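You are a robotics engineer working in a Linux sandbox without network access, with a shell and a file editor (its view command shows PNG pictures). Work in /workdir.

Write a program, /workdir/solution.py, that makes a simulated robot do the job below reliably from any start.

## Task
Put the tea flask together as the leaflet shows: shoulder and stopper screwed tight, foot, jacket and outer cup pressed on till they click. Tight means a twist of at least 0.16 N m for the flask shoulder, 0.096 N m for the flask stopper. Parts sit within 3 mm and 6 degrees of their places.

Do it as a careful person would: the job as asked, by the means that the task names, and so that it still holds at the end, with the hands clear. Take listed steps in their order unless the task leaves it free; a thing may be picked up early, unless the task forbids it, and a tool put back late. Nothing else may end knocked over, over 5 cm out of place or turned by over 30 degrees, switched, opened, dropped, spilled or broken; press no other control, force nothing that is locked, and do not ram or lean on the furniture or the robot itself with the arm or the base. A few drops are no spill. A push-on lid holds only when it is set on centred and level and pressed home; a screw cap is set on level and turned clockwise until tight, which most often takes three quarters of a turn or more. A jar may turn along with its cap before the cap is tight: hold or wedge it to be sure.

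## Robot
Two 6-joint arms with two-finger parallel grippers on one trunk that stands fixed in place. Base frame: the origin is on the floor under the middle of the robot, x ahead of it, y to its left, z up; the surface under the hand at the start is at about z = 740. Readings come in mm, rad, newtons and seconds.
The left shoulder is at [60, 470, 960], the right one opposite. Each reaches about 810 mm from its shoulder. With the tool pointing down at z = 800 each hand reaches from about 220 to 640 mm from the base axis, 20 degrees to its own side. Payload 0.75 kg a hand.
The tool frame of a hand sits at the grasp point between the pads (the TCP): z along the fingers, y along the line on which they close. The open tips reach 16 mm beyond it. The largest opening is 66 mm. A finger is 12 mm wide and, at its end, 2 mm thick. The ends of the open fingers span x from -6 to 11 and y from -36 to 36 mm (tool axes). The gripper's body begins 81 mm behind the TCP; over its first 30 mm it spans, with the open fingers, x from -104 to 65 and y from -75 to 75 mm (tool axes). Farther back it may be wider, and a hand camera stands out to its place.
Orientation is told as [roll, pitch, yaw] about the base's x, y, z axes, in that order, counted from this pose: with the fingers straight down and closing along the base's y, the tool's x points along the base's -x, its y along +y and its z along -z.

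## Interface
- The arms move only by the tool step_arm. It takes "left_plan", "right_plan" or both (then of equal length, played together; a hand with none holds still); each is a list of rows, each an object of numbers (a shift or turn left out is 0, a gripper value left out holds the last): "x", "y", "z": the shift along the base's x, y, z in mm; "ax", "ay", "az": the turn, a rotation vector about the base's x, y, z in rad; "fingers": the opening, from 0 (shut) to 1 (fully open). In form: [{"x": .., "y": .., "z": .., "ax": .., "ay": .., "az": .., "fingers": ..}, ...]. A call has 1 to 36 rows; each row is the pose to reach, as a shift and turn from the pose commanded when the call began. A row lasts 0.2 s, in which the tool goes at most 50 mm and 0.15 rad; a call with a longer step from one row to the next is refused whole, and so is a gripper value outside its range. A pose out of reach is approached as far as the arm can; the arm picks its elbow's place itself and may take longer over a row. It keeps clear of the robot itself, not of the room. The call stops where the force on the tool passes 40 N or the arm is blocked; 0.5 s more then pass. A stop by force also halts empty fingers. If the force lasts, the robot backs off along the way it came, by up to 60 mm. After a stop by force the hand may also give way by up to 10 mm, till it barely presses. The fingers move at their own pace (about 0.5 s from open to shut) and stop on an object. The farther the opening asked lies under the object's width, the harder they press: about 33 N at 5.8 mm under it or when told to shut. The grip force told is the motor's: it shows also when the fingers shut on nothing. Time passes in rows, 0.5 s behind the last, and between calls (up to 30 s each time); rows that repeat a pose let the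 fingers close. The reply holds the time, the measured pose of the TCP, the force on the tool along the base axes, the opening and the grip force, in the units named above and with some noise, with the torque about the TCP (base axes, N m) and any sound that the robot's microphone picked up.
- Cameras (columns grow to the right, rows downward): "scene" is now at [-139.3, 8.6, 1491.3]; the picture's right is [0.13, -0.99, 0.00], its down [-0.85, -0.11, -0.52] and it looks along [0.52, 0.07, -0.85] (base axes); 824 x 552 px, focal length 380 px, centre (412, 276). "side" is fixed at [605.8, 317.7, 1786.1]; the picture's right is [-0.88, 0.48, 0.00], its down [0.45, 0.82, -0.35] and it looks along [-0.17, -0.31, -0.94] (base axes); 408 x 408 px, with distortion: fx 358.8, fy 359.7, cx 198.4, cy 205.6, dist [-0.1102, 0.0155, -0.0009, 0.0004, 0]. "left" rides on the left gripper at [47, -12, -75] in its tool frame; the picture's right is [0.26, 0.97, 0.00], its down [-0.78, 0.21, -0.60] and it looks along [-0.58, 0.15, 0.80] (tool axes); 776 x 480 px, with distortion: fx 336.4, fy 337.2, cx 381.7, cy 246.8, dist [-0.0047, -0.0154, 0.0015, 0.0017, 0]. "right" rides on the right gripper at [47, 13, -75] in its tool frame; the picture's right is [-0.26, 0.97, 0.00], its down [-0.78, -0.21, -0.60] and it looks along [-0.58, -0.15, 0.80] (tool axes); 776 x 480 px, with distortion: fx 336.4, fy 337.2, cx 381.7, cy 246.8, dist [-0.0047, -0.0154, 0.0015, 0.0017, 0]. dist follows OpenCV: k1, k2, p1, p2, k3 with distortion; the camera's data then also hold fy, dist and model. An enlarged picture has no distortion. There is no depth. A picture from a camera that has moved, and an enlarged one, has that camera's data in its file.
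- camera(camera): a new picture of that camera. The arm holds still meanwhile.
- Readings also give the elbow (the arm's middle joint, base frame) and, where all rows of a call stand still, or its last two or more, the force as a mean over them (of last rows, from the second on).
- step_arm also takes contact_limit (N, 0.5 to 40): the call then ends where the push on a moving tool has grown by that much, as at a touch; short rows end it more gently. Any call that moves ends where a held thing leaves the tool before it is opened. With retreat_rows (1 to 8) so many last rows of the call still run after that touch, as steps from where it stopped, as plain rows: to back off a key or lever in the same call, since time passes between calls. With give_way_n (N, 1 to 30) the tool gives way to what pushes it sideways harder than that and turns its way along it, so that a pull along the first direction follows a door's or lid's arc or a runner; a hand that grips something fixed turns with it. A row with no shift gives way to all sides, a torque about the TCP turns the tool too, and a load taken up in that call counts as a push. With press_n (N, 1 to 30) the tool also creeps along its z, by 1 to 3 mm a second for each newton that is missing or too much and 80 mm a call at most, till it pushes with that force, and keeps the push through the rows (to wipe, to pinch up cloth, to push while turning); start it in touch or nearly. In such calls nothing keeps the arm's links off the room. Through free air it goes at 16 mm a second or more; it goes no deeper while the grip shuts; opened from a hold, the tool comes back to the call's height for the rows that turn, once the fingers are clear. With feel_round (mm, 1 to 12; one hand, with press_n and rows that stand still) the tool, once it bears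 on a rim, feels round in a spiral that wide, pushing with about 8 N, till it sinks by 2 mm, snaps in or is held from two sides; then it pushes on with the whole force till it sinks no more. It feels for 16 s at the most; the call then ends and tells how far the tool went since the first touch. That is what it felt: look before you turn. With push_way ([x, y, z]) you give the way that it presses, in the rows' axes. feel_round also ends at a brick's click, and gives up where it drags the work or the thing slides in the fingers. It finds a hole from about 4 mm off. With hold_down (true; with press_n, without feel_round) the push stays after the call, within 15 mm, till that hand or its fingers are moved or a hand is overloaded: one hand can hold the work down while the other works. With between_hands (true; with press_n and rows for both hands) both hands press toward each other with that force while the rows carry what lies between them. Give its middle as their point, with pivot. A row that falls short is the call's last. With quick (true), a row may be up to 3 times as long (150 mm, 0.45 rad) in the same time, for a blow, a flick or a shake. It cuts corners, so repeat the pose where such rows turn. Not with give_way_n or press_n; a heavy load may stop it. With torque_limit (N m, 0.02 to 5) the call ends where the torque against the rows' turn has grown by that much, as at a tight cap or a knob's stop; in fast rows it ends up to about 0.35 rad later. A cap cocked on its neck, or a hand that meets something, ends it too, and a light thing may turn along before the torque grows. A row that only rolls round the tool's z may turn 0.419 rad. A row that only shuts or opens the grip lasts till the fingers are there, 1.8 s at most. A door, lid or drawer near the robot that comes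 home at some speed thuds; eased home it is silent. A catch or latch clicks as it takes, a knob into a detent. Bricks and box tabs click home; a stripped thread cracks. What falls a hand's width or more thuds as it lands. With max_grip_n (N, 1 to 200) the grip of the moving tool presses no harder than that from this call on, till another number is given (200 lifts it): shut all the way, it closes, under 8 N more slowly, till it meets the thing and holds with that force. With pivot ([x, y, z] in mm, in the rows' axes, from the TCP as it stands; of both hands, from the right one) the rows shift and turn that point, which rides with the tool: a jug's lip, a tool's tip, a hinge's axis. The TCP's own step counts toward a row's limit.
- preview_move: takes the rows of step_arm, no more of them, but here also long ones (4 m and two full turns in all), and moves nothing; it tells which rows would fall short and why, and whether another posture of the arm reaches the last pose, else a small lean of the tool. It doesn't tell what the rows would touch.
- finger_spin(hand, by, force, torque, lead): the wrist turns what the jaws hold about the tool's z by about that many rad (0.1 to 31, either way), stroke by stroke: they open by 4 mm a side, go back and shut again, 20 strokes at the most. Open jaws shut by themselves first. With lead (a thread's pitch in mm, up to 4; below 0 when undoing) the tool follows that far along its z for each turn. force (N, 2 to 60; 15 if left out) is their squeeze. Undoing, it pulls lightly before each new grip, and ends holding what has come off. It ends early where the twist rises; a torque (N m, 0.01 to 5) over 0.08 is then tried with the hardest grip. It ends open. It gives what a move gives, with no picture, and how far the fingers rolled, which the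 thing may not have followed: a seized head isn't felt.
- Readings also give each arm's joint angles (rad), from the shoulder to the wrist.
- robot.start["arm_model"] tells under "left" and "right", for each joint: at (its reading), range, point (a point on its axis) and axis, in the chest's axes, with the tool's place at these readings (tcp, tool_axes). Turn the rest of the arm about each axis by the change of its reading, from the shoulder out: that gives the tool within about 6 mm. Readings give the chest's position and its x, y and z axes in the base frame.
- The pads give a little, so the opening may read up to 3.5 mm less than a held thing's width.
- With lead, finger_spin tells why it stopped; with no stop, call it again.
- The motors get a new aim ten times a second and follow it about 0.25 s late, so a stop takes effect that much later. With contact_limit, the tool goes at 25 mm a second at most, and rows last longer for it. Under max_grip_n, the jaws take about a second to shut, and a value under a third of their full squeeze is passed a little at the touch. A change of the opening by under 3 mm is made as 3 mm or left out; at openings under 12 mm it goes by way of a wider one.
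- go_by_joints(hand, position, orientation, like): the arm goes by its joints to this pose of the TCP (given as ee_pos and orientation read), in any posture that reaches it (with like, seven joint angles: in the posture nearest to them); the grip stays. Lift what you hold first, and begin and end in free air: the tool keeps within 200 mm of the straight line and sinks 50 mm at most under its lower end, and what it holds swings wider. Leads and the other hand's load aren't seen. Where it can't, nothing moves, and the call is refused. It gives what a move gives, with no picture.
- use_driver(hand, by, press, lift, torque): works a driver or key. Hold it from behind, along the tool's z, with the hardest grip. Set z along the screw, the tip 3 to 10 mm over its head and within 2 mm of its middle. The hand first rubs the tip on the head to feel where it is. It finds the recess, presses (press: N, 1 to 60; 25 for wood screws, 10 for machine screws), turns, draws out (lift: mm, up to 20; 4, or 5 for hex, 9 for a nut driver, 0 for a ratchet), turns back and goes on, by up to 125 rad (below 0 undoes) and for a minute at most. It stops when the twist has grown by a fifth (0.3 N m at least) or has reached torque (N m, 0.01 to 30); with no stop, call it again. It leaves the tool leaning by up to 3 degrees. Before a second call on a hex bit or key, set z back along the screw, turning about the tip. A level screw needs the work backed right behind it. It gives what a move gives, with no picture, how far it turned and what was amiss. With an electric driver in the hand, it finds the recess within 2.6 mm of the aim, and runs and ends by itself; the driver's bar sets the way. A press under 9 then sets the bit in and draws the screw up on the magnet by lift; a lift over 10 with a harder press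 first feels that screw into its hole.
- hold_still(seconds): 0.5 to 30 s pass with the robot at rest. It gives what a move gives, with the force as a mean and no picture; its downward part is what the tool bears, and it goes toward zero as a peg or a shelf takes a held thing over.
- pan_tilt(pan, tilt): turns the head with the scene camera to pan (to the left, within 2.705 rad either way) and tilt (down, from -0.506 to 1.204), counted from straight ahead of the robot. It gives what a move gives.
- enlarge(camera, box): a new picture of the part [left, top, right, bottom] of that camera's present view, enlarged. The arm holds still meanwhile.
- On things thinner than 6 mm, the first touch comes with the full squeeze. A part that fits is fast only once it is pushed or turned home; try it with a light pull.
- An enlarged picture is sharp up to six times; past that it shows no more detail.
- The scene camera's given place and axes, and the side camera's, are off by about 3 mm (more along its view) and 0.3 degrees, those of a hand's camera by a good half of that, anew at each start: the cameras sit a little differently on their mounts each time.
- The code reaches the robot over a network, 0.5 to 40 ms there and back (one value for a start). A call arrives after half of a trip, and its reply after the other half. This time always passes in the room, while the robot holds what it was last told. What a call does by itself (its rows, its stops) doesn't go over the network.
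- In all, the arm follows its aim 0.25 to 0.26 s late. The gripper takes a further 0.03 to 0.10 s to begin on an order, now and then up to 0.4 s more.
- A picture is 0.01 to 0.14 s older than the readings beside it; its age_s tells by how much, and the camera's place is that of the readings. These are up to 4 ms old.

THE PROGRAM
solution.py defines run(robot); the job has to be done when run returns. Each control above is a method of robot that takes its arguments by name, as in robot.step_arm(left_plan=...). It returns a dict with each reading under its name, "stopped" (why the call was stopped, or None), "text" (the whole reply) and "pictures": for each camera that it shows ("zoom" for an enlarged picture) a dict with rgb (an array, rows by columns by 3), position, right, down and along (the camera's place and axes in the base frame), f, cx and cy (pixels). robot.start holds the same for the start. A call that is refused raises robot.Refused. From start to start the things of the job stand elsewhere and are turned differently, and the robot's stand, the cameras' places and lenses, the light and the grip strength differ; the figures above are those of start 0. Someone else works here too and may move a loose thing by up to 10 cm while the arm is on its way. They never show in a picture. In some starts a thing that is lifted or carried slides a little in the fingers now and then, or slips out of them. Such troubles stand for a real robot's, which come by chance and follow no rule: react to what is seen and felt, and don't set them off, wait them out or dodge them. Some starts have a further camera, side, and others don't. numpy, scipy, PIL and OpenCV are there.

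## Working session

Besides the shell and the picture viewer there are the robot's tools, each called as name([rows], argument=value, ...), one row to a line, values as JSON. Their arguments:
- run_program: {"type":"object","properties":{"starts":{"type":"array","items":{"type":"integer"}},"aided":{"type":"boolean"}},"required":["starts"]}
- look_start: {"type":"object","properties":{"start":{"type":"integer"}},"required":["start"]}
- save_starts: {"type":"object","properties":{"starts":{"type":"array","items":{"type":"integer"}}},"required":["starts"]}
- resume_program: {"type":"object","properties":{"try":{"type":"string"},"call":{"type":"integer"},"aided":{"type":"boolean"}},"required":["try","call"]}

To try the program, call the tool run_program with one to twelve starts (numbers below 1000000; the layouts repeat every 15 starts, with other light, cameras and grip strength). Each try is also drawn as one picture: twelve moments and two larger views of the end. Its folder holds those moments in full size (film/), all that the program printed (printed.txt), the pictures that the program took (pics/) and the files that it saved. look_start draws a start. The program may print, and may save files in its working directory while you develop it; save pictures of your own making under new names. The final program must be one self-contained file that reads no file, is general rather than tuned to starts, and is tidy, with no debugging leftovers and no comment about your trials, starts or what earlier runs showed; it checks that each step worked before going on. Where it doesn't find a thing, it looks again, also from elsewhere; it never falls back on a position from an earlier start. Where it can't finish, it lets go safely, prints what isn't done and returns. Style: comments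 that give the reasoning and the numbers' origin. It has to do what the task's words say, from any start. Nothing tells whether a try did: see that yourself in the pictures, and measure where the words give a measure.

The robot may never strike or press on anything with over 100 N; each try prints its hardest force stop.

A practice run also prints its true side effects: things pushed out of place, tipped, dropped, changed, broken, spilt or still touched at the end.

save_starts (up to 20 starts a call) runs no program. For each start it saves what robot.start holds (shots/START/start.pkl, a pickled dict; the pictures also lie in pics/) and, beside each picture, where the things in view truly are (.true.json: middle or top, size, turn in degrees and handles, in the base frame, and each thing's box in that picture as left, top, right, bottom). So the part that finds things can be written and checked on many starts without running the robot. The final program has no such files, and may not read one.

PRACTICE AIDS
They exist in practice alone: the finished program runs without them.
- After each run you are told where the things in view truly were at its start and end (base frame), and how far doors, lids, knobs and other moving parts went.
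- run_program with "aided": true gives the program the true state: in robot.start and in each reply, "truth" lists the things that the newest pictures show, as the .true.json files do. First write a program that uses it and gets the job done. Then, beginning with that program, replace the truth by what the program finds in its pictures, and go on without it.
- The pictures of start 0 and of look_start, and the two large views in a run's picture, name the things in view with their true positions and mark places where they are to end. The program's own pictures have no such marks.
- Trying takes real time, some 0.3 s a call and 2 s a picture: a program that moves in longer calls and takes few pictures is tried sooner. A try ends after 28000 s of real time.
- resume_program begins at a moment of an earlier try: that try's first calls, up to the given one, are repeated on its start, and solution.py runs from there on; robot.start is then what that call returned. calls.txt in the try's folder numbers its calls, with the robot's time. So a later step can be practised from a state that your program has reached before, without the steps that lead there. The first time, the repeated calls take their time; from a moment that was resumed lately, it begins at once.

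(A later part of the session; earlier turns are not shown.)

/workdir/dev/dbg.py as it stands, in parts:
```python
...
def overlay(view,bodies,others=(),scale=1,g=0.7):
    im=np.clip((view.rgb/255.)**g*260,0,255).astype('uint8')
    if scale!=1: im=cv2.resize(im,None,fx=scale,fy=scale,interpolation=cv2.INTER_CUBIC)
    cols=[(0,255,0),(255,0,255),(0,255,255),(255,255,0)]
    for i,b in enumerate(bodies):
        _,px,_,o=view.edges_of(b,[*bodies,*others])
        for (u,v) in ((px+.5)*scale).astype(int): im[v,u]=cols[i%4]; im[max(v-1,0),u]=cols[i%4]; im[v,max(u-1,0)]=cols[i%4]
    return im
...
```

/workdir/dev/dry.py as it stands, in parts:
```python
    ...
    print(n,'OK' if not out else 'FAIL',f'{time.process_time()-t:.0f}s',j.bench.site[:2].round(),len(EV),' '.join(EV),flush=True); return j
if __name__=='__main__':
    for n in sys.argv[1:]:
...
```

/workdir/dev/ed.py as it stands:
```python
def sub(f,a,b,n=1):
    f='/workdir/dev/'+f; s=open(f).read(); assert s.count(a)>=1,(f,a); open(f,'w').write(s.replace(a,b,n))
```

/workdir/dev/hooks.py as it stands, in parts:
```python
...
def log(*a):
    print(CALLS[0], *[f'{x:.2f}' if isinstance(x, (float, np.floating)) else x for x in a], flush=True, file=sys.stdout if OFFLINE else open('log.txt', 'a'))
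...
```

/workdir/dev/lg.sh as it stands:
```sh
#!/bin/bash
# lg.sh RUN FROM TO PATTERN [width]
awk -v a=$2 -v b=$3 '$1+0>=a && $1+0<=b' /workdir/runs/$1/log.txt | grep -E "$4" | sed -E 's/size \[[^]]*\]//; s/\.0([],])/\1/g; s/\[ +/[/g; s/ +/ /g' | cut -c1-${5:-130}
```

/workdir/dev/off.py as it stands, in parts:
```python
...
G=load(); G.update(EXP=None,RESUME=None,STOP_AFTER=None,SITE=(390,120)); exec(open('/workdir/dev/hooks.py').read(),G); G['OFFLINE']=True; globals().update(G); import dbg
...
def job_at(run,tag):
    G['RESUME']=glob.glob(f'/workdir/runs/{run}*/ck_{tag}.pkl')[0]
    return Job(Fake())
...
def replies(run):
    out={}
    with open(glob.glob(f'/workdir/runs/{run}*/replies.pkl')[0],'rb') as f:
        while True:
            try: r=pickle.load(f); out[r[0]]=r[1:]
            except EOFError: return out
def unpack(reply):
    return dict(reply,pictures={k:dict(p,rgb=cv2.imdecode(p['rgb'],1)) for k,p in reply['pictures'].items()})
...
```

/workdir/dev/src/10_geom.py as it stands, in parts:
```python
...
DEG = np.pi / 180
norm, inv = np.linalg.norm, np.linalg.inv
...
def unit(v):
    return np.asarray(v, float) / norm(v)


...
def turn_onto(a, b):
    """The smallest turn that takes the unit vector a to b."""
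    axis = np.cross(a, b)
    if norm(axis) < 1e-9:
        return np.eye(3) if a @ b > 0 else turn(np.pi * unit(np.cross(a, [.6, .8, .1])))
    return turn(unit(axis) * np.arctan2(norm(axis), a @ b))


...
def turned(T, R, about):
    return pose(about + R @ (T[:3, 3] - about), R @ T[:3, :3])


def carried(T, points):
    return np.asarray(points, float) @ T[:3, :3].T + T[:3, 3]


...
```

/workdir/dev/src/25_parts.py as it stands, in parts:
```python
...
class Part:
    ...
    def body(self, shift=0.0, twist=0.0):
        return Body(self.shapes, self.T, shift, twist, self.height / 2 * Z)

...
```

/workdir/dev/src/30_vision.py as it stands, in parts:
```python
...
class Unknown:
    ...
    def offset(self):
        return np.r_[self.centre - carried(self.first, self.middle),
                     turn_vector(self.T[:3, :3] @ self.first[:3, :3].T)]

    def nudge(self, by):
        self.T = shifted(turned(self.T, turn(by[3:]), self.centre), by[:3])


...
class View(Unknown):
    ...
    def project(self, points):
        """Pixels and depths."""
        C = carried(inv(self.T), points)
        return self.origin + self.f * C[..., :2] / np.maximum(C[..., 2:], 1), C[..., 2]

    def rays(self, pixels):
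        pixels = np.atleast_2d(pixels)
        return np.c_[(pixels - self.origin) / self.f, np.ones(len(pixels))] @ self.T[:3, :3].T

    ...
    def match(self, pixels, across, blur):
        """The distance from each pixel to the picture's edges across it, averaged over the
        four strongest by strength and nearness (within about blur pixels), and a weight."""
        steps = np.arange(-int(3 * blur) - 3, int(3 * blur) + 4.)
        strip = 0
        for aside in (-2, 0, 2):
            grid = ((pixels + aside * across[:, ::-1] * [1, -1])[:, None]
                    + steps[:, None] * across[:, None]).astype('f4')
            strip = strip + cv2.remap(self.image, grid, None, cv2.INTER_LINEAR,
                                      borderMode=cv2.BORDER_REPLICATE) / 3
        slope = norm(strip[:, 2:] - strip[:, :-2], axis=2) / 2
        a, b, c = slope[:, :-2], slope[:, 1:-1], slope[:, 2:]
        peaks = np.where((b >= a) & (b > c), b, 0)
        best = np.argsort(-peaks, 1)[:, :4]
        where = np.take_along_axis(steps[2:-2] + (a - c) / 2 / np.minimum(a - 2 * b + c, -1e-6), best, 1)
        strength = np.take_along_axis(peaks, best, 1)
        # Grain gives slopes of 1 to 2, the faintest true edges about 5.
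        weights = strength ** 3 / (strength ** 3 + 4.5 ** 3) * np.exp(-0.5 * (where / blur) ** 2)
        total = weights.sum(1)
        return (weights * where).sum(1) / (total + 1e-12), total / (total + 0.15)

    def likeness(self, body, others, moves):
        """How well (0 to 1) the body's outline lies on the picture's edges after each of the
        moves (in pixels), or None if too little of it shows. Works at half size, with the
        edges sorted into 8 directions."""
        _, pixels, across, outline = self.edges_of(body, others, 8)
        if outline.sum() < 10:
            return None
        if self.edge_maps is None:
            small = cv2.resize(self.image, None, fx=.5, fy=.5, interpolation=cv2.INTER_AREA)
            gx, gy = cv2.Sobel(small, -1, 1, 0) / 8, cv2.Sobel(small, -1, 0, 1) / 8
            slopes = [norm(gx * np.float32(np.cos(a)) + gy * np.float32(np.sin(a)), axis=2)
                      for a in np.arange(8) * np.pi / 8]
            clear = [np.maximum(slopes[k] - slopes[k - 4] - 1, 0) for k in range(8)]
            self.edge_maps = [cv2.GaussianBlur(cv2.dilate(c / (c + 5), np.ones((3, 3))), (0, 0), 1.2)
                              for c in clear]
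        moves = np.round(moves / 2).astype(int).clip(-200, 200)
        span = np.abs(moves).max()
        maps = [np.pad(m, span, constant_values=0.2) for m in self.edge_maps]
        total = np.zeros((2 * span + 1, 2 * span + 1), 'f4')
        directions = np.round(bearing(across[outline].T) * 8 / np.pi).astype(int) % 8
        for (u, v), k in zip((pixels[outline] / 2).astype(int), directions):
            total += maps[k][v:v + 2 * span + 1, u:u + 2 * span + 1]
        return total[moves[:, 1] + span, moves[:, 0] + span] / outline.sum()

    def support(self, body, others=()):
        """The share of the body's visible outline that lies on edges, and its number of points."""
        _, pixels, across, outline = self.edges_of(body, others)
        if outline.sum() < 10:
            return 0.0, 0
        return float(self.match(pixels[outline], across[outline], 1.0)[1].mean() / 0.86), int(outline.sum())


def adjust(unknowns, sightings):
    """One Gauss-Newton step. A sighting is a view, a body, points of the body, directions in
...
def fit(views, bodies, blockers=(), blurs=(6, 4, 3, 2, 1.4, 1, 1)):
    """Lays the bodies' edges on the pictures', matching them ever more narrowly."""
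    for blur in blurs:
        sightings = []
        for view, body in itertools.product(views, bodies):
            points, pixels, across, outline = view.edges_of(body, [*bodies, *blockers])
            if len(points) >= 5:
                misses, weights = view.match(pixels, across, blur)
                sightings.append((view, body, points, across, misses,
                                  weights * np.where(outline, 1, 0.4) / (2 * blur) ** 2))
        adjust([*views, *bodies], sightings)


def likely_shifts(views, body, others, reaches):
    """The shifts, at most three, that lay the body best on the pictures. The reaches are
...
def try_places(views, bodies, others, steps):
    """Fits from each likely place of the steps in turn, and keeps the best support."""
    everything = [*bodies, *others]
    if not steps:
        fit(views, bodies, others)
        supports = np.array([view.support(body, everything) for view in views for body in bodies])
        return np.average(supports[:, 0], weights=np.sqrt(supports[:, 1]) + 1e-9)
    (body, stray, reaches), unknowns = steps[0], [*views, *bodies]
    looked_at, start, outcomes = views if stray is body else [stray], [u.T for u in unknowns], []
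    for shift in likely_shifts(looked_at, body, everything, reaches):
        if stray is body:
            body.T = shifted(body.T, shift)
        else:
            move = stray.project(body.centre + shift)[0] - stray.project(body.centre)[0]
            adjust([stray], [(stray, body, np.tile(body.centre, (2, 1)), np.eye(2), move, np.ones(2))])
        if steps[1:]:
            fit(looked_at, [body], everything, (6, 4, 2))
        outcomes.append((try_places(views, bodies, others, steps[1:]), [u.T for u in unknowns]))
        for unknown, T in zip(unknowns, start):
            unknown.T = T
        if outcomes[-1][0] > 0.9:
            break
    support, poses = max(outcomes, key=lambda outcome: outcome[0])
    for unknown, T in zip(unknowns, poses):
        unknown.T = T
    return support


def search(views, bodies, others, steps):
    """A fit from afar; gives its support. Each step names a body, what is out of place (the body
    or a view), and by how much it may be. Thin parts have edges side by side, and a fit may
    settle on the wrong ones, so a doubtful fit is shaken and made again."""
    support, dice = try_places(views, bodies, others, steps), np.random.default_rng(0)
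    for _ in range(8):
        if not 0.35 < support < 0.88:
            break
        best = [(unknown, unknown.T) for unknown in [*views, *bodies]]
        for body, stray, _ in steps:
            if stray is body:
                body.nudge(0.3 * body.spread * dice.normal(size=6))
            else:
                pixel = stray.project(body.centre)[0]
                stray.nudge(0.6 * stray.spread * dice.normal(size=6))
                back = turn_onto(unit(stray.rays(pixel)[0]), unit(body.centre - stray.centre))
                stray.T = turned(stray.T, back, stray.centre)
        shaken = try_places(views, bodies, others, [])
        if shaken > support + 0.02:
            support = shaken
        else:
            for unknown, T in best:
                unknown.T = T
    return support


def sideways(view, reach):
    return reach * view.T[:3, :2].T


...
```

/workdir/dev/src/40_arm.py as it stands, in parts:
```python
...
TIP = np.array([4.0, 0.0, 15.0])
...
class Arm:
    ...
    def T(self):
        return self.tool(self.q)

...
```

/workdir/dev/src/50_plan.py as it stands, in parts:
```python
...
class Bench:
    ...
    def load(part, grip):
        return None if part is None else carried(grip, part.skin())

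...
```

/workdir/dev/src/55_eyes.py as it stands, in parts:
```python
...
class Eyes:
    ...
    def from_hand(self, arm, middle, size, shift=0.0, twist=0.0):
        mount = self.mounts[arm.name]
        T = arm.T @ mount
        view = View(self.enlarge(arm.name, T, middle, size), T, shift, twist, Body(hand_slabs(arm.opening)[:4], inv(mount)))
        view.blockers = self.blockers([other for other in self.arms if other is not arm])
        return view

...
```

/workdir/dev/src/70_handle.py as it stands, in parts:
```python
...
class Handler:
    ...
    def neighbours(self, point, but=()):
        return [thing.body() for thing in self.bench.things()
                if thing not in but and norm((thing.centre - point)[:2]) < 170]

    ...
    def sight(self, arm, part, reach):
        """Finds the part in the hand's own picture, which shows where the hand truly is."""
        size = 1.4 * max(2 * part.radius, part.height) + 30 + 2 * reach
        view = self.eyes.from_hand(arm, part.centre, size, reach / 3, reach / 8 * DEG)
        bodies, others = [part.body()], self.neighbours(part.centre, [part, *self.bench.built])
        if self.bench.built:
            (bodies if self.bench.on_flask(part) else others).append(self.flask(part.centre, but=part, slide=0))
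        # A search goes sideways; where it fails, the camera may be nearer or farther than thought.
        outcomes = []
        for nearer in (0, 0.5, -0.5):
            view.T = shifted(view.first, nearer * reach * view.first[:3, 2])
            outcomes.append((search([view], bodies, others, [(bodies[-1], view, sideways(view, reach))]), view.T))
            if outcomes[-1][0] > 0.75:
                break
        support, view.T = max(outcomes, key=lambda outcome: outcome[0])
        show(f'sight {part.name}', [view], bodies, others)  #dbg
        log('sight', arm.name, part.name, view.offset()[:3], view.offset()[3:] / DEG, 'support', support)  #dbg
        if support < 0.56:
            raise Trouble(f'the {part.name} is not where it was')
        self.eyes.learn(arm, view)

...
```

```bash
cd /workdir/dev && cat > ts.py <<'E'
"""Re-runs sight on captured inputs."""
import sys,io,contextlib,time
from off import *
G['show']=lambda *a,**k:None
job=job_at('027_start8','foot'); b=job.bench; b.lumps=[]
def cases(runs,pick):
    for r in runs:
        C=pickle.load(open(f'cap_027_start{r}.pkl','rb')); R=replies(f'027_start{r}'); lenses=C[0]['eyes'][0]
        for c in C:
            if not pick(c) or c['call'] not in R: continue
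            for p in b.parts: p.T=c['parts'][p.name]
            b.built=[b[n] for n in c['built']]
            for a,d in zip(job.arms,c['arms']): a.__dict__.update(d); a.held=None
            job.eyes.lenses,job.eyes.mounts=lenses,c['eyes'][1]
            job.eyes.enlarge=lambda *a: unpack(R[c['call']][2])['pictures']['zoom']
            yield r,c
def once(c):
    arm=job.left if c['arm']=='left' else job.right
    with contextlib.redirect_stdout(io.StringIO()) as f:
        try: job.sight(arm,b[c['part']],c['reach'])
        except Trouble: print('TROUBLE')
    return ' '.join(f.getvalue().split()[2:]), norm(carried(arm.T,TIP)-carried(c['after'],TIP))
if __name__=='__main__':
    for r,c in cases(eval(sys.argv[1]),eval('lambda c:'+sys.argv[2])):
        t=time.time(); s,d=once(c)
        if d>float(sys.argv[3]): print(r,c['call'],s,f'diff {d:.1f} t {time.time()-t:.1f}')
E
python3 - <<'E'
from ed import sub
sub('src/70_handle.py','''        view = self.eyes.from_hand(arm, part.centre, size, reach / 3, reach / 8 * DEG)
''','''        # The wrist's play swings the hand sideways: the height of one that points down is known best.
        spread = reach / 3 * np.array([1, 1, 0.35 + 0.65 * norm(arm.T[:2, 2])])
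        view = self.eyes.from_hand(arm, part.centre, size, spread, reach / 8 * DEG)
''')
sub('src/30_vision.py','''        return np.average(supports[:, 0], weights=np.sqrt(supports[:, 1]) + 1e-9)
''','''        # A highlight may pass for the outline of something farther off: an unlikely camera counts against a fit.
        surprise = sum(((view.offset() / view.spread) ** 2).clip(3).sum() - 18 for view in views)
        return np.average(supports[:, 0], weights=np.sqrt(supports[:, 1]) + 1e-9) - min(0.01 * surprise, 0.2)
''')
E
export OMP_NUM_THREADS=1; python3 ts.py "[10]" "c['part']=='liner' and c['reach']>20" -1
```

```text
10 142 left liner [17.47 -4.76 5.25] [ 1.00 3.94 0.45] support 0.64 diff 11.5 t 1.2
10 176 left liner [-0.30 -2.21 -3.24] [-1.40 1.43 -2.27] support 0.89 diff 20.9 t 0.2
10 204 left liner [13.47 -6.20 8.42] [ 0.87 1.79 -0.35] support 0.64 diff 2.6 t 1.1
10 232 left liner [17.26 -5.41 5.84] [ 0.93 3.54 0.06] support 0.63 diff 3.0 t 1.2
10 257 left liner [-2.25 -2.07 -2.81] [-1.38 0.95 -2.20] support 0.86 diff 19.8 t 0.7
10 284 left liner [-2.10 -2.09 -2.52] [-1.36 0.85 -2.25] support 0.87 diff 0.4 t 1.2
```

```bash
cd /workdir/dev && cat > t2.py <<'E'
from ts import *
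for r,c in cases([10],lambda c:c['part']=='liner' and c['reach']>20):
    arm=job.left; part=b['liner']; reach=28
    view=job.eyes.from_hand(arm,part.centre,300,reach/3*np.array([1,1,.35]),reach/8*DEG); body=part.body()
    others=job.neighbours(part.centre,[part])
    S=likely_shifts([view],body,[body]+others,sideways(view,reach))
    o=[]
    for sh in S:
        for blurs in ((6,4,3,2,1.4,1,1),(3,2,2,1.4,1,1)):
            view.T=view.first
            move = view.project(body.centre + sh)[0] - view.project(body.centre)[0]
            adjust([view], [(view, body, np.tile(body.centre, (2, 1)), np.eye(2), move, np.ones(2))])
            fit([view],[body],others,blurs); o.append(f'{view.support(body,others)[0]:.2f}')
        o.append(str(sh.round().astype(int).tolist()))
    print(c['call'],' '.join(o))
    if c['call']==142:
        cv2.imwrite('/workdir/pics/a.png',np.hstack([cv2.resize(view.rgb[:330,250:520,::-1],None,fx=2,fy=2)]+[cv2.cvtColor(cv2.resize((view.edge_maps[0][:165,125:260]*255).astype('u1'),None,fx=4,fy=4),cv2.COLOR_GRAY2BGR)]))
E
python3 t2.py
```

```text
142 0.58 0.58 [1, 1, 0] 0.65 0.59 [4, -1, -3] 0.57 0.52 [9, -1, -6]
176 0.59 0.59 [1, 1, 0] 0.58 0.57 [5, -1, -3] 0.55 0.52 [8, -3, -6]
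204 0.54 0.54 [1, 1, 0] 0.61 0.58 [4, -1, -3] 0.61 0.55 [9, 0, -6]
232 0.60 0.59 [1, 1, 0] 0.57 0.58 [4, -1, -3] 0.57 0.55 [9, -2, -6]
257 0.58 0.59 [1, 1, 0] 0.60 0.58 [4, -1, -3] 0.56 0.54 [9, -1, -6]
284 0.55 0.56 [1, 1, 0] 0.62 0.59 [4, -1, -3] 0.61 0.58 [9, -1, -6]
```

View /workdir/pics/a.png

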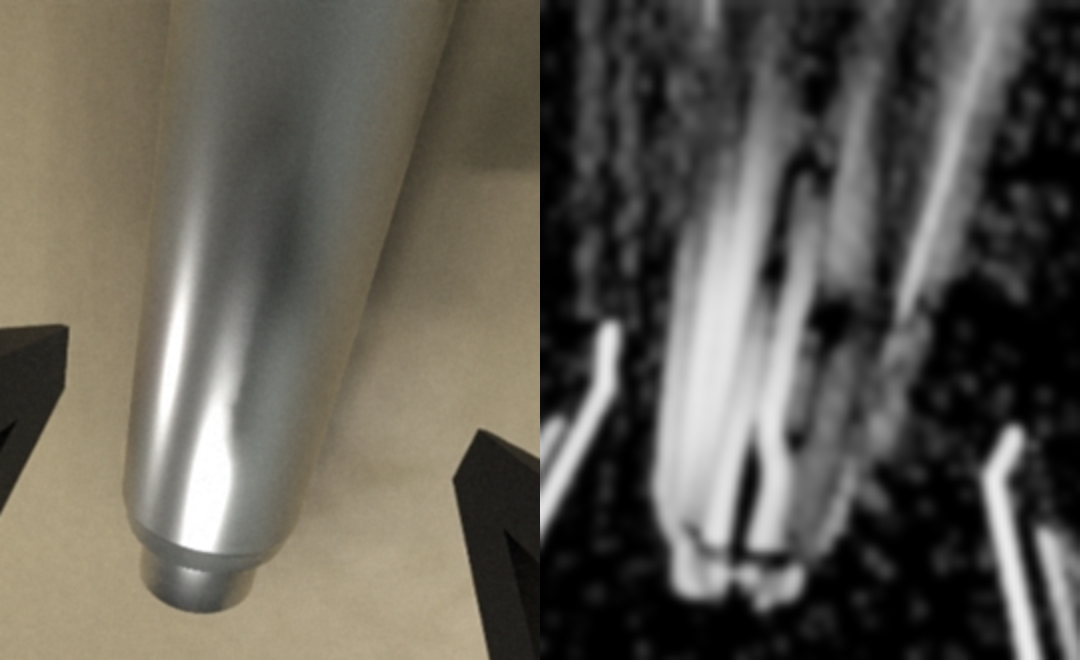

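```bash
cd /workdir/dev && cat > t2.py <<'E'
from ts import *
for r,c in cases([10],lambda c:c['part']=='liner' and c['reach']>20):
    arm=job.left; part=b['liner']; reach=28
    view=job.eyes.from_hand(arm,part.centre,300,reach/3*np.array([1,1,.35]),reach/8*DEG); body=part.body()
    others=job.neighbours(part.centre,[part]); o=[]; dice=np.random.default_rng(0)
    for k,keep in ((0.2,0),(0.4,0),(0.4,1),(0.8,1)):
        n=0
        for i in range(30):
            view.T=view.first; pixel=view.project(body.centre+ (dice.normal(size=3)*3 if keep else 0))[0]
            view.nudge(k*view.spread*dice.normal(size=6))
            if keep: view.T=turned(view.T,turn_onto(unit(view.rays(pixel)[0]), unit(body.centre - view.centre)),view.centre)
            fit([view],[body],others); n+=view.support(body,others)[0]>0.83
        o.append(int(n))
    print(c['call'],o)
E
python3 t2.py
```

```text
142 [5, 8, 7, 4]
176 [5, 6, 7, 4]
204 [5, 7, 6, 4]
232 [5, 7, 6, 4]
257 [5, 8, 7, 4]
284 [4, 6, 6, 4]
```

```bash
cd /workdir/dev && cp src/30_vision.py /tmp/v.py && python3 - <<'E'
from ed import sub
sub('src/30_vision.py','''        peaks = np.where((b >= a) & (b > c), b, 0)
''','''        # Highlights and shadows have broad slopes: an edge counts for what it stands out from those.
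        broad = cv2.morphologyEx(slope, cv2.MORPH_OPEN, np.ones((1, 9)))[:, 1:-1]
        peaks = np.where((b >= a) & (b > c), b - broad, 0)
''')
E
sed -i 's/n+=view.support(body,others)\[0\]>0.83/s=view.support(body,others)[0]; ok=norm(view.offset()[:3]-[-2,-2,-2.7])<4; n+=ok; A[int(ok)].append(s)/; s/o=\[\]; dice/o=[]; A=[[0],[0]]; dice/; s/print(c\[.call.\],o)/print(c["call"],o,"false",max(A[0]),"true",np.median(A[1]))/' t2.py; python3 t2.py
```

```text
142 [10, 12, 14, 12] false 0.6494735993846011 true 0.8154714228799057
176 [11, 12, 14, 13] false 0.6459542986508283 true 0.808801960560102
204 [10, 11, 14, 10] false 0.6425640278466135 true 0.8087276610073562
232 [10, 12, 14, 13] false 0.6386287360213047 true 0.820144408294577
257 [11, 12, 14, 13] false 0.6368352856311794 true 0.8048653174378202
284 [11, 12, 14, 13] false 0.6404963183328363 true 0.8138072020459893
```

```bash
cd /workdir/dev && python3 - <<'E'
from ed import sub
sub('src/30_vision.py','''            clear = [np.maximum(slopes[k] - slopes[k - 4] - 1, 0) for k in range(8)]
''','''            clear = [cv2.morphologyEx(np.maximum(slopes[k] - slopes[k - 4] - 1, 0), cv2.MORPH_TOPHAT, np.ones((5, 5)))
                     for k in range(8)]
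''')
E
cat > t3.py <<'E'
from ts import *
import collections
S=collections.defaultdict(list)
for r,c in cases(eval(sys.argv[1]),lambda c:c['reach']>20 or c['call']%3==0):
    t=time.time(); s,d=once(c); old=[l for l in open(f'/workdir/runs/027_start{r}/log.txt') if l.startswith(f"{c['call']} sight")][0].split()[-1]
    new=float(s.split('support')[1].split()[0]); S[c['part']].append((float(old),new,d,time.time()-t))
    if d>1.0: print(r,c['call'],s,'old',old,f'diff {d:.1f}')
for k,v in S.items(): print(k,len(v),np.median(v,0),np.min(v,0)[:2])
E
export OMP_NUM_THREADS=1; python3 t3.py "[10,4,6,7]" > /tmp/a.txt & python3 t3.py "[8,9,12,13]" > /tmp/b.txt; wait; cat /tmp/a.txt /tmp/b.txt | cut -c1-130
```

```text
10 142 left liner [-0.93 -2.17 -3.31] [-1.40 1.41 -2.24] support 0.82 old 0.78 diff 26.2
10 147 left liner [ 1.01 1.63 -1.36] [ 0.19 -0.79 0.28] support 0.49 TROUBLE old 0.73 diff 6.2
10 176 left liner [-0.64 -2.10 -3.43] [-1.42 1.42 -2.31] support 0.81 old 0.66 diff 21.3
10 180 left liner [-2.85 2.03 -2.77] [-0.06 -0.84 0.26] support 0.52 TROUBLE old 0.72 diff 4.9
10 204 left liner [-1.37 -2.18 -3.44] [-1.47 1.33 -2.26] support 0.81 old 0.64 diff 19.4
10 232 left liner [-0.40 -2.05 -3.76] [-1.43 1.61 -2.18] support 0.82 old 0.62 diff 19.2
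10 234 left liner [ 2.67 -3.93 4.20] [-0.19 0.25 -1.70] support 0.58 old 0.68 diff 1.6
10 257 left liner [-1.47 -2.02 -3.32] [-1.41 1.26 -2.20] support 0.80 old 0.65 diff 19.8
10 261 left liner [-2.81 2.11 -3.13] [-0.08 -0.81 0.09] support 0.52 TROUBLE old 0.73 diff 5.2
10 382 left jacket [ 0.35 -5.36 -0.01] [ 1.13 -0.00 -0.89] support 0.86 old 0.92 diff 2.4
4 57 left boot [-0.10 -2.94 3.11] [ 0.98 1.34 -0.11] support 0.90 old 0.77 diff 3.9
4 254 left jacket [-1.64 -0.68 0.68] [ 0.72 0.44 1.06] support 0.87 old 0.94 diff 1.5
4 258 left jacket [-0.24 -1.99 1.54] [ 1.23 -0.27 0.34] support 0.70 old 0.79 diff 1.4
7 54 left boot [-3.04 -4.83 2.96] [ 2.07 -1.81 -0.53] support 0.75 old 0.97 diff 5.5
boot 7 [ 0.96  0.88  0.40  0.36] [ 0.77  0.75]
foot 9 [ 0.94  0.91  0.04  0.08] [ 0.89  0.85]
cushion 12 [ 1.00  0.99  0.00  0.07] [ 0.98  0.98]
liner 31 [ 0.90  0.82  0.52  0.43] [ 0.62  0.49]
jacket 9 [ 0.92  0.86  0.56  0.42] [ 0.79  0.70]
gasket 1 [ 1.00  0.99  0.22  0.07] [ 1.00  0.99]
outer cup 2 [ 0.98  0.97  0.01  0.07] [ 0.98  0.96]
strainer 3 [ 0.87  0.81  0.44  0.32] [ 0.86  0.76]
inner cup 2 [ 0.93  0.90  0.01  0.19] [ 0.92  0.87]
loop 2 [ 0.98  0.94  0.04  0.08] [ 0.98  0.93]
8 83 left foot [ 9.07 -1.02 9.38] [ 1.23 4.42 0.35] support 0.88 old 0.90 diff 3.7
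8 110 left foot [12.03 -2.50 2.80] [ 1.14 4.48 -0.08] support 0.91 old 0.95 diff 3.3
9 215 left liner [ 3.37 2.61 0.21] [-0.90 0.84 2.79] support 0.82 old 0.91 diff 1.1
9 267 left liner [-3.19 2.57 1.08] [-0.70 -0.65 -1.08] support 0.86 old 0.89 diff 2.2
9 332 left jacket [ 1.13 1.46 -0.95] [-0.82 -0.06 2.42] support 0.87 old 0.95 diff 1.9
13 23 left shoulder [ 3.33 -0.36 -1.48] [ 0.52 0.59 0.12] support 0.82 old 0.85 diff 1.1
13 321 left jacket [-4.70 3.46 0.63] [-1.24 -1.54 -1.77] support 0.88 old 0.91 diff 1.3
inner cup 1 [ 0.99  0.99  0.01  0.07] [ 0.99  0.99]
boot 8 [ 0.94  0.91  0.08  0.08] [ 0.24  0.20]
foot 11 [ 0.94  0.91  0.03  0.08] [ 0.17  0.14]
cushion 12 [ 1.00  0.99  0.02  0.07] [ 0.98  0.98]
liner 11 [ 0.89  0.81  0.33  0.47] [ 0.81  0.70]
jacket 4 [ 0.95  0.90  0.75  0.10] [ 0.91  0.87]
loop 16 [ 0.97  0.95  0.05  0.10] [ 0.92  0.86]
strainer 1 [ 0.92  0.89  0.04  0.09] [ 0.92  0.89]
shoulder 2 [ 0.81  0.78  0.54  0.82] [ 0.77  0.75]
```

```bash
cd /workdir/dev && python3 - <<'E'
from ed import sub
sub('src/30_vision.py','''        # Grain gives slopes of 1 to 2, the faintest true edges about 5.
        weights = strength ** 3 / (strength ** 3 + 4.5 ** 3)''','''        # Grain stands out by about 1, the faintest true edges by 4.
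        weights = strength ** 3 / (strength ** 3 + 3.6 ** 3)''')
sub('src/70_handle.py','if outcomes[-1][0] > 0.75:','if outcomes[-1][0] > 0.86:')
E
export OMP_NUM_THREADS=1; python3 t3.py "[10,4,6,7]" > /tmp/a.txt & python3 t3.py "[8,9,12,13]" > /tmp/b.txt; wait; cat /tmp/a.txt /tmp/b.txt | cut -c1-130
```

```text
10 142 left liner [ 1.67 -2.40 -3.81] [-1.35 2.09 -2.12] support 0.86 old 0.78 diff 25.4
10 147 left liner [ 0.89 1.62 -1.11] [ 0.21 -0.88 0.29] support 0.52 TROUBLE old 0.73 diff 6.2
10 176 left liner [-0.50 -2.11 -3.49] [-1.43 1.47 -2.30] support 0.84 old 0.66 diff 21.3
10 204 left liner [-0.98 -2.20 -3.57] [-1.47 1.45 -2.25] support 0.84 old 0.64 diff 19.3
10 232 left liner [ 0.08 -2.08 -3.90] [-1.43 1.75 -2.16] support 0.85 old 0.62 diff 19.1
10 234 left liner [ 2.06 -3.82 4.09] [-0.17 0.52 -1.76] support 0.61 old 0.68 diff 1.1
10 257 left liner [-1.41 -2.00 -3.44] [-1.42 1.31 -2.21] support 0.83 old 0.65 diff 19.9
10 382 left jacket [ 0.27 -5.56 0.32] [ 1.27 -0.04 -0.93] support 0.89 old 0.92 diff 2.2
4 57 left boot [ 0.89 -1.13 2.58] [ 0.23 1.81 0.08] support 0.92 old 0.77 diff 4.5
4 254 left jacket [-1.69 -0.65 0.83] [ 0.74 0.42 1.07] support 0.90 old 0.94 diff 1.3
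4 258 left jacket [-0.26 -1.77 1.55] [ 1.19 -0.27 0.33] support 0.72 old 0.79 diff 1.2
7 54 left boot [-4.64 -6.50 2.97] [ 2.74 -2.53 -0.77] support 0.80 old 0.97 diff 6.0
boot 7 [ 0.96  0.90  0.44  0.12] [ 0.77  0.80]
foot 9 [ 0.94  0.92  0.02  0.08] [ 0.89  0.87]
cushion 12 [ 1.00  0.99  0.01  0.07] [ 0.98  0.98]
liner 31 [ 0.90  0.85  0.52  1.14] [ 0.62  0.52]
jacket 9 [ 0.92  0.89  0.41  0.12] [ 0.79  0.72]
gasket 1 [ 1.00  0.99  0.18  0.07] [ 1.00  0.99]
outer cup 2 [ 0.98  0.98  0.01  0.07] [ 0.98  0.97]
strainer 3 [ 0.87  0.83  0.08  0.93] [ 0.86  0.81]
inner cup 2 [ 0.93  0.91  0.02  0.08] [ 0.92  0.88]
loop 2 [ 0.98  0.94  0.04  0.08] [ 0.98  0.94]
8 83 left foot [ 9.80 -1.09 9.81] [ 1.23 4.73 0.39] support 0.89 old 0.90 diff 4.0
9 215 left liner [ 3.23 2.42 0.12] [-0.84 0.79 2.81] support 0.86 old 0.91 diff 1.2
9 267 left liner [-3.16 2.62 1.06] [-0.71 -0.64 -1.09] support 0.88 old 0.89 diff 2.2
9 332 left jacket [ 1.08 1.37 -0.96] [-0.79 -0.07 2.41] support 0.89 old 0.95 diff 1.9
13 84 left foot [ 7.99 -3.70 8.56] [ 1.27 3.79 -0.29] support 0.90 old 0.92 diff 3.8
13 321 left jacket [-4.60 3.50 0.81] [-1.27 -1.56 -1.75] support 0.90 old 0.91 diff 1.1
inner cup 1 [ 0.99  0.99  0.01  0.08] [ 0.99  0.99]
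boot 8 [ 0.94  0.93  0.08  0.07] [ 0.24  0.20]
foot 11 [ 0.94  0.91  0.02  0.08] [ 0.17  0.15]
cushion 12 [ 1.00  1.00  0.01  0.07] [ 0.98  0.98]
liner 11 [ 0.89  0.85  0.31  1.15] [ 0.81  0.76]
jacket 4 [ 0.95  0.92  0.64  0.10] [ 0.91  0.89]
loop 16 [ 0.97  0.96  0.05  0.09] [ 0.92  0.88]
strainer 1 [ 0.92  0.90  0.04  0.06] [ 0.92  0.90]
shoulder 2 [ 0.81  0.80  0.46  1.20] [ 0.77  0.76]
```

```bash
cd /workdir/dev && ./lg.sh 027_start8 83 92 "sight"; ./lg.sh 027_start13 84 92 "sight"; ./lg.sh 027_start7 54 62 "sight";  ./lg.sh 027_start4 57 66 "sight"; cat > t2.py <<'E'
from ts import *
ims=[]
def sh(tag,views,bodies,others=()): ims.append(dbg.overlay(views[0],bodies,others)[60:420,180:600,::-1])
G['show']=sh
for r,c in cases([7,8,13],lambda c:(c['run'][9:],c['call']) in (('7',54),('8',83),('13',84))): once(c)
old=[cv2.imread(glob.glob(f'/workdir/runs/027_start{r}/o/{c:04d}_*')[0])[60:420,180:600] for r,c in ((7,54),(8,83),(13,84))]
cv2.imwrite('/workdir/pics/a.png',np.vstack([np.hstack(ims),np.hstack(old)]))
E
python3 t2.py
```

```text
83 sight left foot [-1.01 2.36 1.47] [-0.43 -0.27 0.43] support 0.90
85 sight left foot [-0.57 -0.19 -0.40] [-0.00 -0.10 -0.07] support 0.92
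88 sight left foot [-0.40 0.20 -0.13] [0.03 -0.04 0.02] support 0.91
84 sight left foot [-1.30 0.29 0.85] [-0.78 -0.49 -0.02] support 0.92
87 sight left foot [-0.10 0.10 -0.53] [-0.04 -0.10 0.01] support 0.94
54 sight left boot [0.78 -2.40 -1.63] [0.42 0.29 -0.02] support 0.97
57 sight left boot [-0.43 0.04 0.95] [0.19 0.01 -0.05] support 0.91
59 sight left boot [0.13 -0.04 0.09] [0.16 -0.03 0.01] support 0.91
57 sight left boot [-6.01 -4.79 1.58] [1.60 -0.25 -0.86] support 0.77
60 sight left boot [4.71 1.38 1.82] [-0.01 0.36 0.58] support 0.92
62 sight left boot [1.40 0.04 -0.23] [-0.01 1.02 0.16] support 0.92
65 sight left boot [1.15 0.52 0.36] [0.07 0.58 0.15] support 0.93
```

View /workdir/pics/a.png

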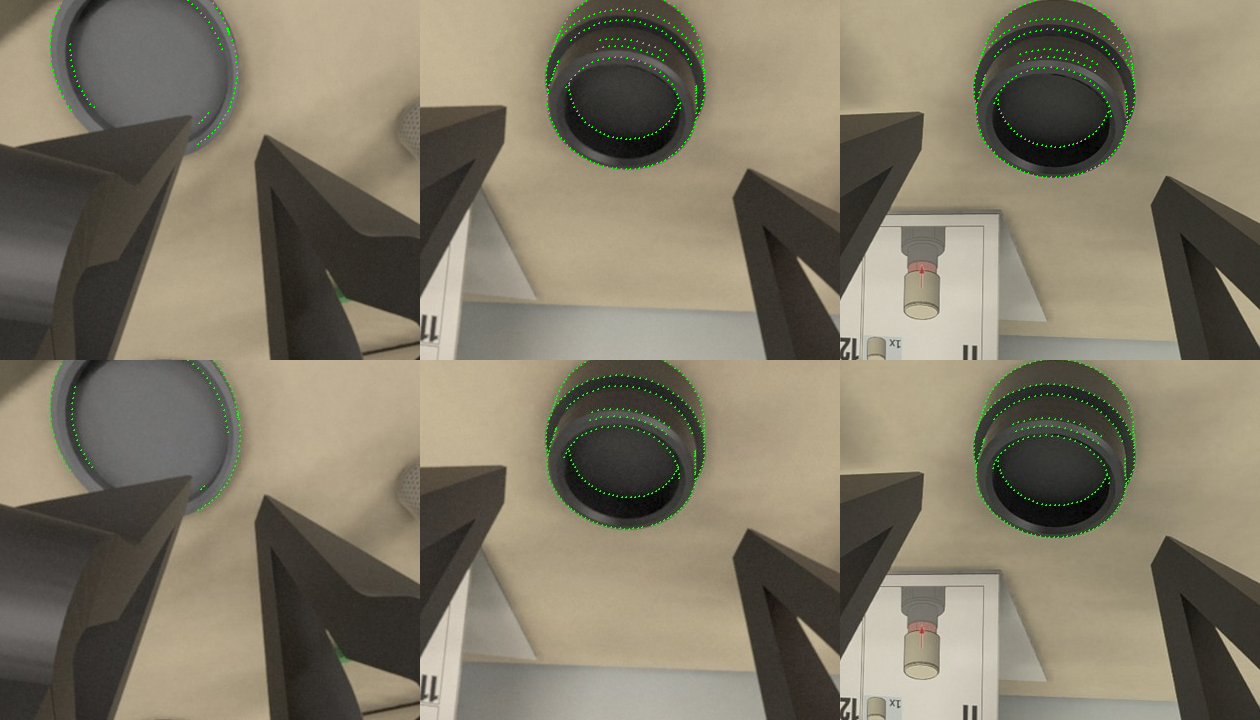

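```bash
cd /workdir/dev && python3 - <<'E'
from ed import sub
sub('src/30_vision.py','''        surprise = sum(((view.offset() / view.spread) ** 2).clip(3).sum() - 18 for view in views)
        return np.average(supports[:, 0], weights=np.sqrt(supports[:, 1]) + 1e-9) - min(0.01 * surprise, 0.2)
''','''        surprise = sum(((view.offset() / view.spread) ** 2).sum() for view in views)
        return np.average(supports[:, 0], weights=np.sqrt(supports[:, 1]) + 1e-9) - min(0.004 * surprise, 0.15)
''')
sub('src/30_vision.py','''    settle on the wrong ones, so a doubtful fit is shaken and made again."""
    support, dice = try_places(views, bodies, others, steps), np.random.default_rng(0)
    for _ in range(8):
        if not 0.35 < support < 0.88:
            break
        best = [(unknown, unknown.T) for unknown in [*views, *bodies]]
        for body, stray, _ in steps:
''','''    settle on the wrong ones, so a doubtful fit is made again: from the best pose so far and from
    the expected one in turn, shaken a little."""
    expected = [(unknown, unknown.T) for unknown in [*views, *bodies]]
    support, dice = try_places(views, bodies, others, steps), np.random.default_rng(0)
    for attempt, enough in enumerate([0.93] + 9 * [0.87] + 6 * [0.78]):
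        if not 0.35 < support < enough:
            break
        best = [(unknown, unknown.T) for unknown in [*views, *bodies]]
        for unknown, T in best if attempt % 2 else expected:
            unknown.T = T
        for body, stray, _ in steps if attempt else []:
''')
sub('src/30_vision.py','if shaken > support + 0.02:','if shaken > support + 0.01:')
E
export OMP_NUM_THREADS=1; python3 t3.py "[10,4,6,7]" > /tmp/a.txt & python3 t3.py "[8,9,12,13]" > /tmp/b.txt; wait; cat /tmp/a.txt /tmp/b.txt | cut -c1-130
```

```text
10 142 left liner [ 1.67 -2.40 -3.81] [-1.35 2.09 -2.12] support 0.85 old 0.78 diff 25.4
10 147 left liner [-1.80 2.27 -3.91] [-0.08 -0.80 0.30] support 0.53 TROUBLE old 0.73 diff 6.2
10 176 left liner [-0.55 -2.14 -3.35] [-1.42 1.41 -2.29] support 0.83 old 0.66 diff 21.2
10 180 left liner [-3.06 2.08 -2.91] [-0.08 -0.85 0.26] support 0.55 TROUBLE old 0.72 diff 4.9
10 204 left liner [-0.92 -2.20 -3.61] [-1.47 1.47 -2.25] support 0.83 old 0.64 diff 19.3
10 232 left liner [ 0.08 -2.08 -3.90] [-1.43 1.75 -2.16] support 0.84 old 0.62 diff 19.1
10 234 left liner [ 2.69 -3.98 4.35] [-0.17 0.21 -1.68] support 0.62 old 0.68 diff 1.7
10 257 left liner [-1.41 -2.00 -3.44] [-1.42 1.31 -2.21] support 0.82 old 0.65 diff 19.9
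10 261 left liner [-2.94 2.14 -3.24] [-0.09 -0.77 0.05] support 0.55 TROUBLE old 0.73 diff 5.2
10 382 left jacket [ 0.27 -5.56 0.32] [ 1.27 -0.04 -0.93] support 0.88 old 0.92 diff 2.2
4 57 left boot [ 0.12 -2.83 2.98] [ 0.92 1.44 -0.09] support 0.93 old 0.77 diff 4.0
4 254 left jacket [-1.69 -0.65 0.83] [ 0.74 0.42 1.07] support 0.90 old 0.94 diff 1.3
4 258 left jacket [-0.24 -2.21 1.54] [ 1.28 -0.27 0.34] support 0.71 old 0.79 diff 1.5
7 54 left boot [-4.64 -6.50 2.97] [ 2.74 -2.53 -0.77] support 0.79 old 0.97 diff 6.0
boot 7 [ 0.96  0.89  0.44  0.15] [ 0.77  0.79]
foot 9 [ 0.94  0.92  0.02  0.09] [ 0.89  0.87]
cushion 12 [ 1.00  0.99  0.01  0.07] [ 0.98  0.98]
liner 31 [ 0.90  0.85  0.42  1.36] [ 0.62  0.53]
jacket 9 [ 0.92  0.88  0.41  0.16] [ 0.79  0.71]
gasket 1 [ 1.00  0.98  0.18  0.07] [ 1.00  0.98]
outer cup 2 [ 0.98  0.97  0.01  0.07] [ 0.98  0.97]
strainer 3 [ 0.87  0.82  0.08  1.03] [ 0.86  0.81]
inner cup 2 [ 0.93  0.91  0.02  0.11] [ 0.92  0.88]
loop 2 [ 0.98  0.94  0.04  0.07] [ 0.98  0.94]
8 83 left foot [ 2.20 0.94 4.36] [ 0.34 1.28 0.33] support 0.91 old 0.90 diff 1.3
9 215 left liner [ 3.23 2.42 0.12] [-0.84 0.79 2.81] support 0.86 old 0.91 diff 1.2
9 267 left liner [-3.16 2.62 1.06] [-0.71 -0.64 -1.09] support 0.87 old 0.89 diff 2.2
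9 332 left jacket [ 1.08 1.37 -0.96] [-0.79 -0.07 2.41] support 0.89 old 0.95 diff 1.9
13 321 left jacket [-4.60 3.50 0.81] [-1.27 -1.56 -1.75] support 0.89 old 0.91 diff 1.1
inner cup 1 [ 0.99  0.99  0.01  0.07] [ 0.99  0.99]
boot 8 [ 0.94  0.92  0.08  0.08] [ 0.24  0.19]
foot 11 [ 0.94  0.91  0.02  0.11] [ 0.17  0.14]
cushion 12 [ 1.00  1.00  0.01  0.06] [ 0.98  0.98]
liner 11 [ 0.89  0.85  0.31  1.30] [ 0.81  0.75]
jacket 4 [ 0.95  0.91  0.64  0.11] [ 0.91  0.89]
loop 16 [ 0.97  0.96  0.05  0.09] [ 0.92  0.88]
strainer 1 [ 0.92  0.90  0.04  0.11] [ 0.92  0.90]
shoulder 2 [ 0.81  0.80  0.46  1.67] [ 0.77  0.76]
```

```bash
cd /workdir/dev && export OMP_NUM_THREADS=1; for cfg in "9 0.6 4.0" "13 1.0 3.8" "11 0.8 3.8"; do set -- $cfg; sed -i -E "s/np.ones\(\(1, [0-9]+\)\)\)\[:, 1:-1\]/np.ones((1, $1)))[:, 1:-1]/; s/b - ([0-9.]+ \* )?broad/b - $2 * broad/; s/\+ [0-9.]+ \*\* 3\)/+ $3 ** 3)/" src/30_vision.py; echo "== $cfg"; python3 ts.py "[10,7]" "(c['part']=='liner' and c['reach']>20 and c['run'][-1]=='0') or c['call']==54" -1 > /tmp/a.txt &  python3 ts.py "[4,9]" "c['part']=='jacket' and c['call']<335" -1 >/tmp/b.txt; wait; cat /tmp/a.txt /tmp/b.txt | sed -E 's/\[.*\] //' | cut -d' ' -f1,2,6,8 | tr '\n' ';'; echo; done
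```

```text
== 9 0.6 4.0
10 142 0.86 26.1;10 176 0.85 21.1;10 204 0.84 19.3;10 232 0.85 19.0;10 257 0.84 19.8;10 284 0.85 0.5;7 54 0.93 0.1;4 254 0.92 1.2;4 256 0.86 0.3;4 258 0.77 1.5;4 262 0.77 0.9;4 295 0.93 0.2;4 297 0.90 0.3;4 301 0.78 0.2;9 290 0.95 0.1;9 293 0.97 0.0;9 299 0.93 0.0;9 305 0.92 0.0;9 311 0.90 0.0;9 332 0.92 0.3;
== 13 1.0 3.8
10 142 0.84 26.2;10 176 0.84 21.3;10 204 0.84 19.2;10 232 0.85 19.1;10 257 0.83 19.8;10 284 0.84 0.5;7 54 0.86 0.3;4 254 0.90 1.1;4 256 0.80 0.4;4 258 0.74 1.3;4 262 0.75 1.2;4 295 0.91 0.2;4 297 0.84 0.4;4 301 0.75 0.2;9 290 0.94 0.1;9 293 0.96 0.1;9 299 0.91 0.0;9 305 0.89 0.0;9 311 0.87 0.0;9 332 0.90 1.9;
== 11 0.8 3.8
10 142 0.85 26.1;10 176 0.85 21.1;10 204 0.85 19.2;10 232 0.85 19.1;10 257 0.84 19.8;10 284 0.85 0.4;7 54 0.90 0.2;4 254 0.91 0.9;4 256 0.85 0.2;4 258 0.75 1.5;4 262 0.76 1.0;4 295 0.92 0.1;4 297 0.88 0.4;4 301 0.76 0.2;9 290 0.95 0.1;9 293 0.96 0.1;9 299 0.92 0.0;9 305 0.90 0.0;9 311 0.88 0.0;9 332 0.91 0.7;
```

```bash
cd /workdir/dev && sed -i -E "s/np.ones\(\(1, [0-9]+\)\)\)\[:, 1:-1\]/np.ones((1, 9)))[:, 1:-1]/; s/b - ([0-9.]+ \* )?broad/b - 0.6 * broad/; s/\+ [0-9.]+ \*\* 3\)/+ 4.0 ** 3)/" src/30_vision.py; ./lg.sh 027_start7 50 150 "TROUBLE|!!|ferry|found|locate|gripped|held|checkp" 200 | grep -v "^18 found"; echo; ./lg.sh 027_start13 521 625 "TROUBLE|!!|ferry|found|locate|gripped|held|sight|miss 0" 170; echo;  ./lg.sh 027_start4 245 310 "TROUBLE|!!|ferry|found|locate|gripped|held" 170
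```

```text
50 locate strainer [-1.71 -2.45] 0.86 TRUE [336, 366, 767] tilt 0 yaw -94.0 z [740, 794]
51 ferry boot left lean 0.00 [263.10 276.65 746.50] -> [350.00 140.00 740.00]
60 gripped boot 3.20 4.50
61 !! step_arm [] stopped in row 8 (left hand): the held thing left the tool; the commanded pose is now the measured one
61 TROUBLE boot the left arm was stopped: stopped in row 8 (left hand): the held thing left the tool; the commanded pose is now the measured one
76 found boot (array([274.81, 287.99, 746.50]), array([-0.00, -0.00, -1.00])) TRUE [272, 285, 746] tilt 0 yaw 26.0 z [740, 753]
76 ==== checkpoint boot sim 104.9 real 176 cpu 45
77 ferry strainer left lean 0.00 [339.04 368.57 767.00] -> [382.00 416.00 740.00]
87 gripped strainer 31.00 32.80
89 held strainer [0.12 -0.32 -0.04] [-0.08 -0.32 -0.00] 0.87 31.00 TRUE [338, 366, 807] tilt 0 yaw -95.0 z [780, 835]
103 locate strainer [-0.78 -3.01] 0.91 TRUE [380, 411, 767] tilt 0 yaw -85.0 z [740, 794]
104 ferry inner cup right lean 22.00 [313.93 -143.01 763.50] -> [470.00 20.00 740.00]
117 gripped inner cup 47.80 49
119 held inner cup [0.83 -0.70 -3.19] [-0.14 -0.07 -0.00] 0.93 47.80 TRUE [311, -146, 800] tilt 0 yaw 7.0 z [777, 824]
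133 locate inner cup [0.92 -1.46] 0.90 TRUE [470, 16, 764] tilt 0 yaw 4.0 z [740, 787]
134 TROUBLE boot the hands have no room to work on the boot
149 found boot (array([274.33, 287.83, 746.50]), array([-0.00, -0.00, 1.00])) TRUE [272, 285, 746] tilt 0 yaw 26.0 z [740, 753]
149 ==== checkpoint boot sim 224.9 real 284 cpu 70
150 ferry boot left lean 0.00 [274.33 287.83 746.50] -> [350.00 140.00 740.00]

521 ferry gasket right lean 12.00 [579.74 -149.73 745.00] -> [360.00 -24.00 740.00]
526 sight right gasket [-10.45 2.58 -4.33] [1.23 4.99 0.74] support 0.21
526 TROUBLE gasket the gasket is not where it was
538 found gasket (array([590.56, -232.45, 745.00]), array([-0.00, 0.00, 1.00])) TRUE [592, -236, 745] tilt 0 yaw 130.0 z [740, 750]
539 ferry gasket right lean 0.00 [590.56 -232.45 745.00] -> [360.00 -24.00 740.00]
543 sight right gasket [3.40 3.13 5.27] [-0.34 2.02 0.09] support 0.99
549 sight right gasket [-1.08 0.30 0.46] [-0.32 0.23 0.10] support 0.99
554 sight right gasket [-0.18 -0.36 -0.12] [0.05 0.01 -0.03] support 0.99
554 miss 0 [0.23 -0.30 -9.76] 0.25
560 sight right gasket [-0.16 -0.28 0.79] [0.01 0.14 -0.02] support 0.97
560 miss 0 [-0.48 0.57 -0.12] 0.08
561 gripped gasket 5.80 5.30
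563 held gasket [-1.35 1.28 0.03] [-0.67 -1.54 0.00] 1.00 6.00 TRUE [589, -235, 783] tilt 1 yaw 131.0 z [778, 789]
580 locate gasket [6.43 -5.89] 0.98 TRUE [367, -32, 745] tilt 0 yaw 163.0 z [740, 750]
587 sight left gasket [0.15 -2.76 2.42] [1.32 0.60 -0.13] support 0.97
589 sight left gasket [0.18 0.41 0.41] [0.38 0.36 0.04] support 0.97
589 miss 0 [1.36 -0.10 -7.84] 0.60
595 sight left gasket [0.29 -0.44 0.80] [0.43 0.39 0.01] support 0.98
595 miss 0 [0.75 0.71 -0.13] 0.38
596 gripped gasket 0.00 5.30
596 TROUBLE gasket the fingers missed the gasket
613 sight left gasket [0.45 -2.93 2.37] [1.44 0.74 -0.09] support 0.99
615 sight left gasket [-0.07 1.04 0.32] [0.18 0.20 0.05] support 0.97
620 sight left gasket [0.06 -0.66 0.32] [0.07 0.06 -0.03] support 0.98
620 miss 0 [-0.49 1.36 -8.81] 0.20
622 sight left gasket [0.13 0.24 0.29] [0.27 0.26 0.03] support 0.97
622 miss 0 [0.39 0.48 -0.62] 0.23
623 gripped gasket 5.80 5.30
625 held gasket [-0.20 1.44 -0.28] [1.23 -0.50 -0.00] 0.99 5.80 TRUE [368, -30, 783] tilt 1 yaw 165.0 z [778, 788]

263 gripped jacket 57.20 58.60
265 held jacket [0.92 2.33 -4.46] [-3.28 -0.14 -0.62] 0.52 57.60 TRUE [317, 328, 808] tilt 76 yaw 90.0 z [758, 859]
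265 held jacket [1.03 10.26 -6.37] [1.14 0.04 1.19] 0.52 57.60 TRUE [317, 328, 808] tilt 76 yaw 90.0 z [758, 859]
265 TROUBLE jacket the jacket has slid in the fingers
290 found jacket (array([329.18, 333.43, 772.08]), array([0.06, -1.00, -0.01])) TRUE [326, 329, 772] tilt 89 yaw 7.0 z [730, 814]
302 gripped jacket 57.60 58.60
304 held jacket [0.18 2.96 0.08] [-0.45 -0.03 -0.10] 0.86 57.60 TRUE [326, 329, 810] tilt 89 yaw 7.0 z [768, 852]
```

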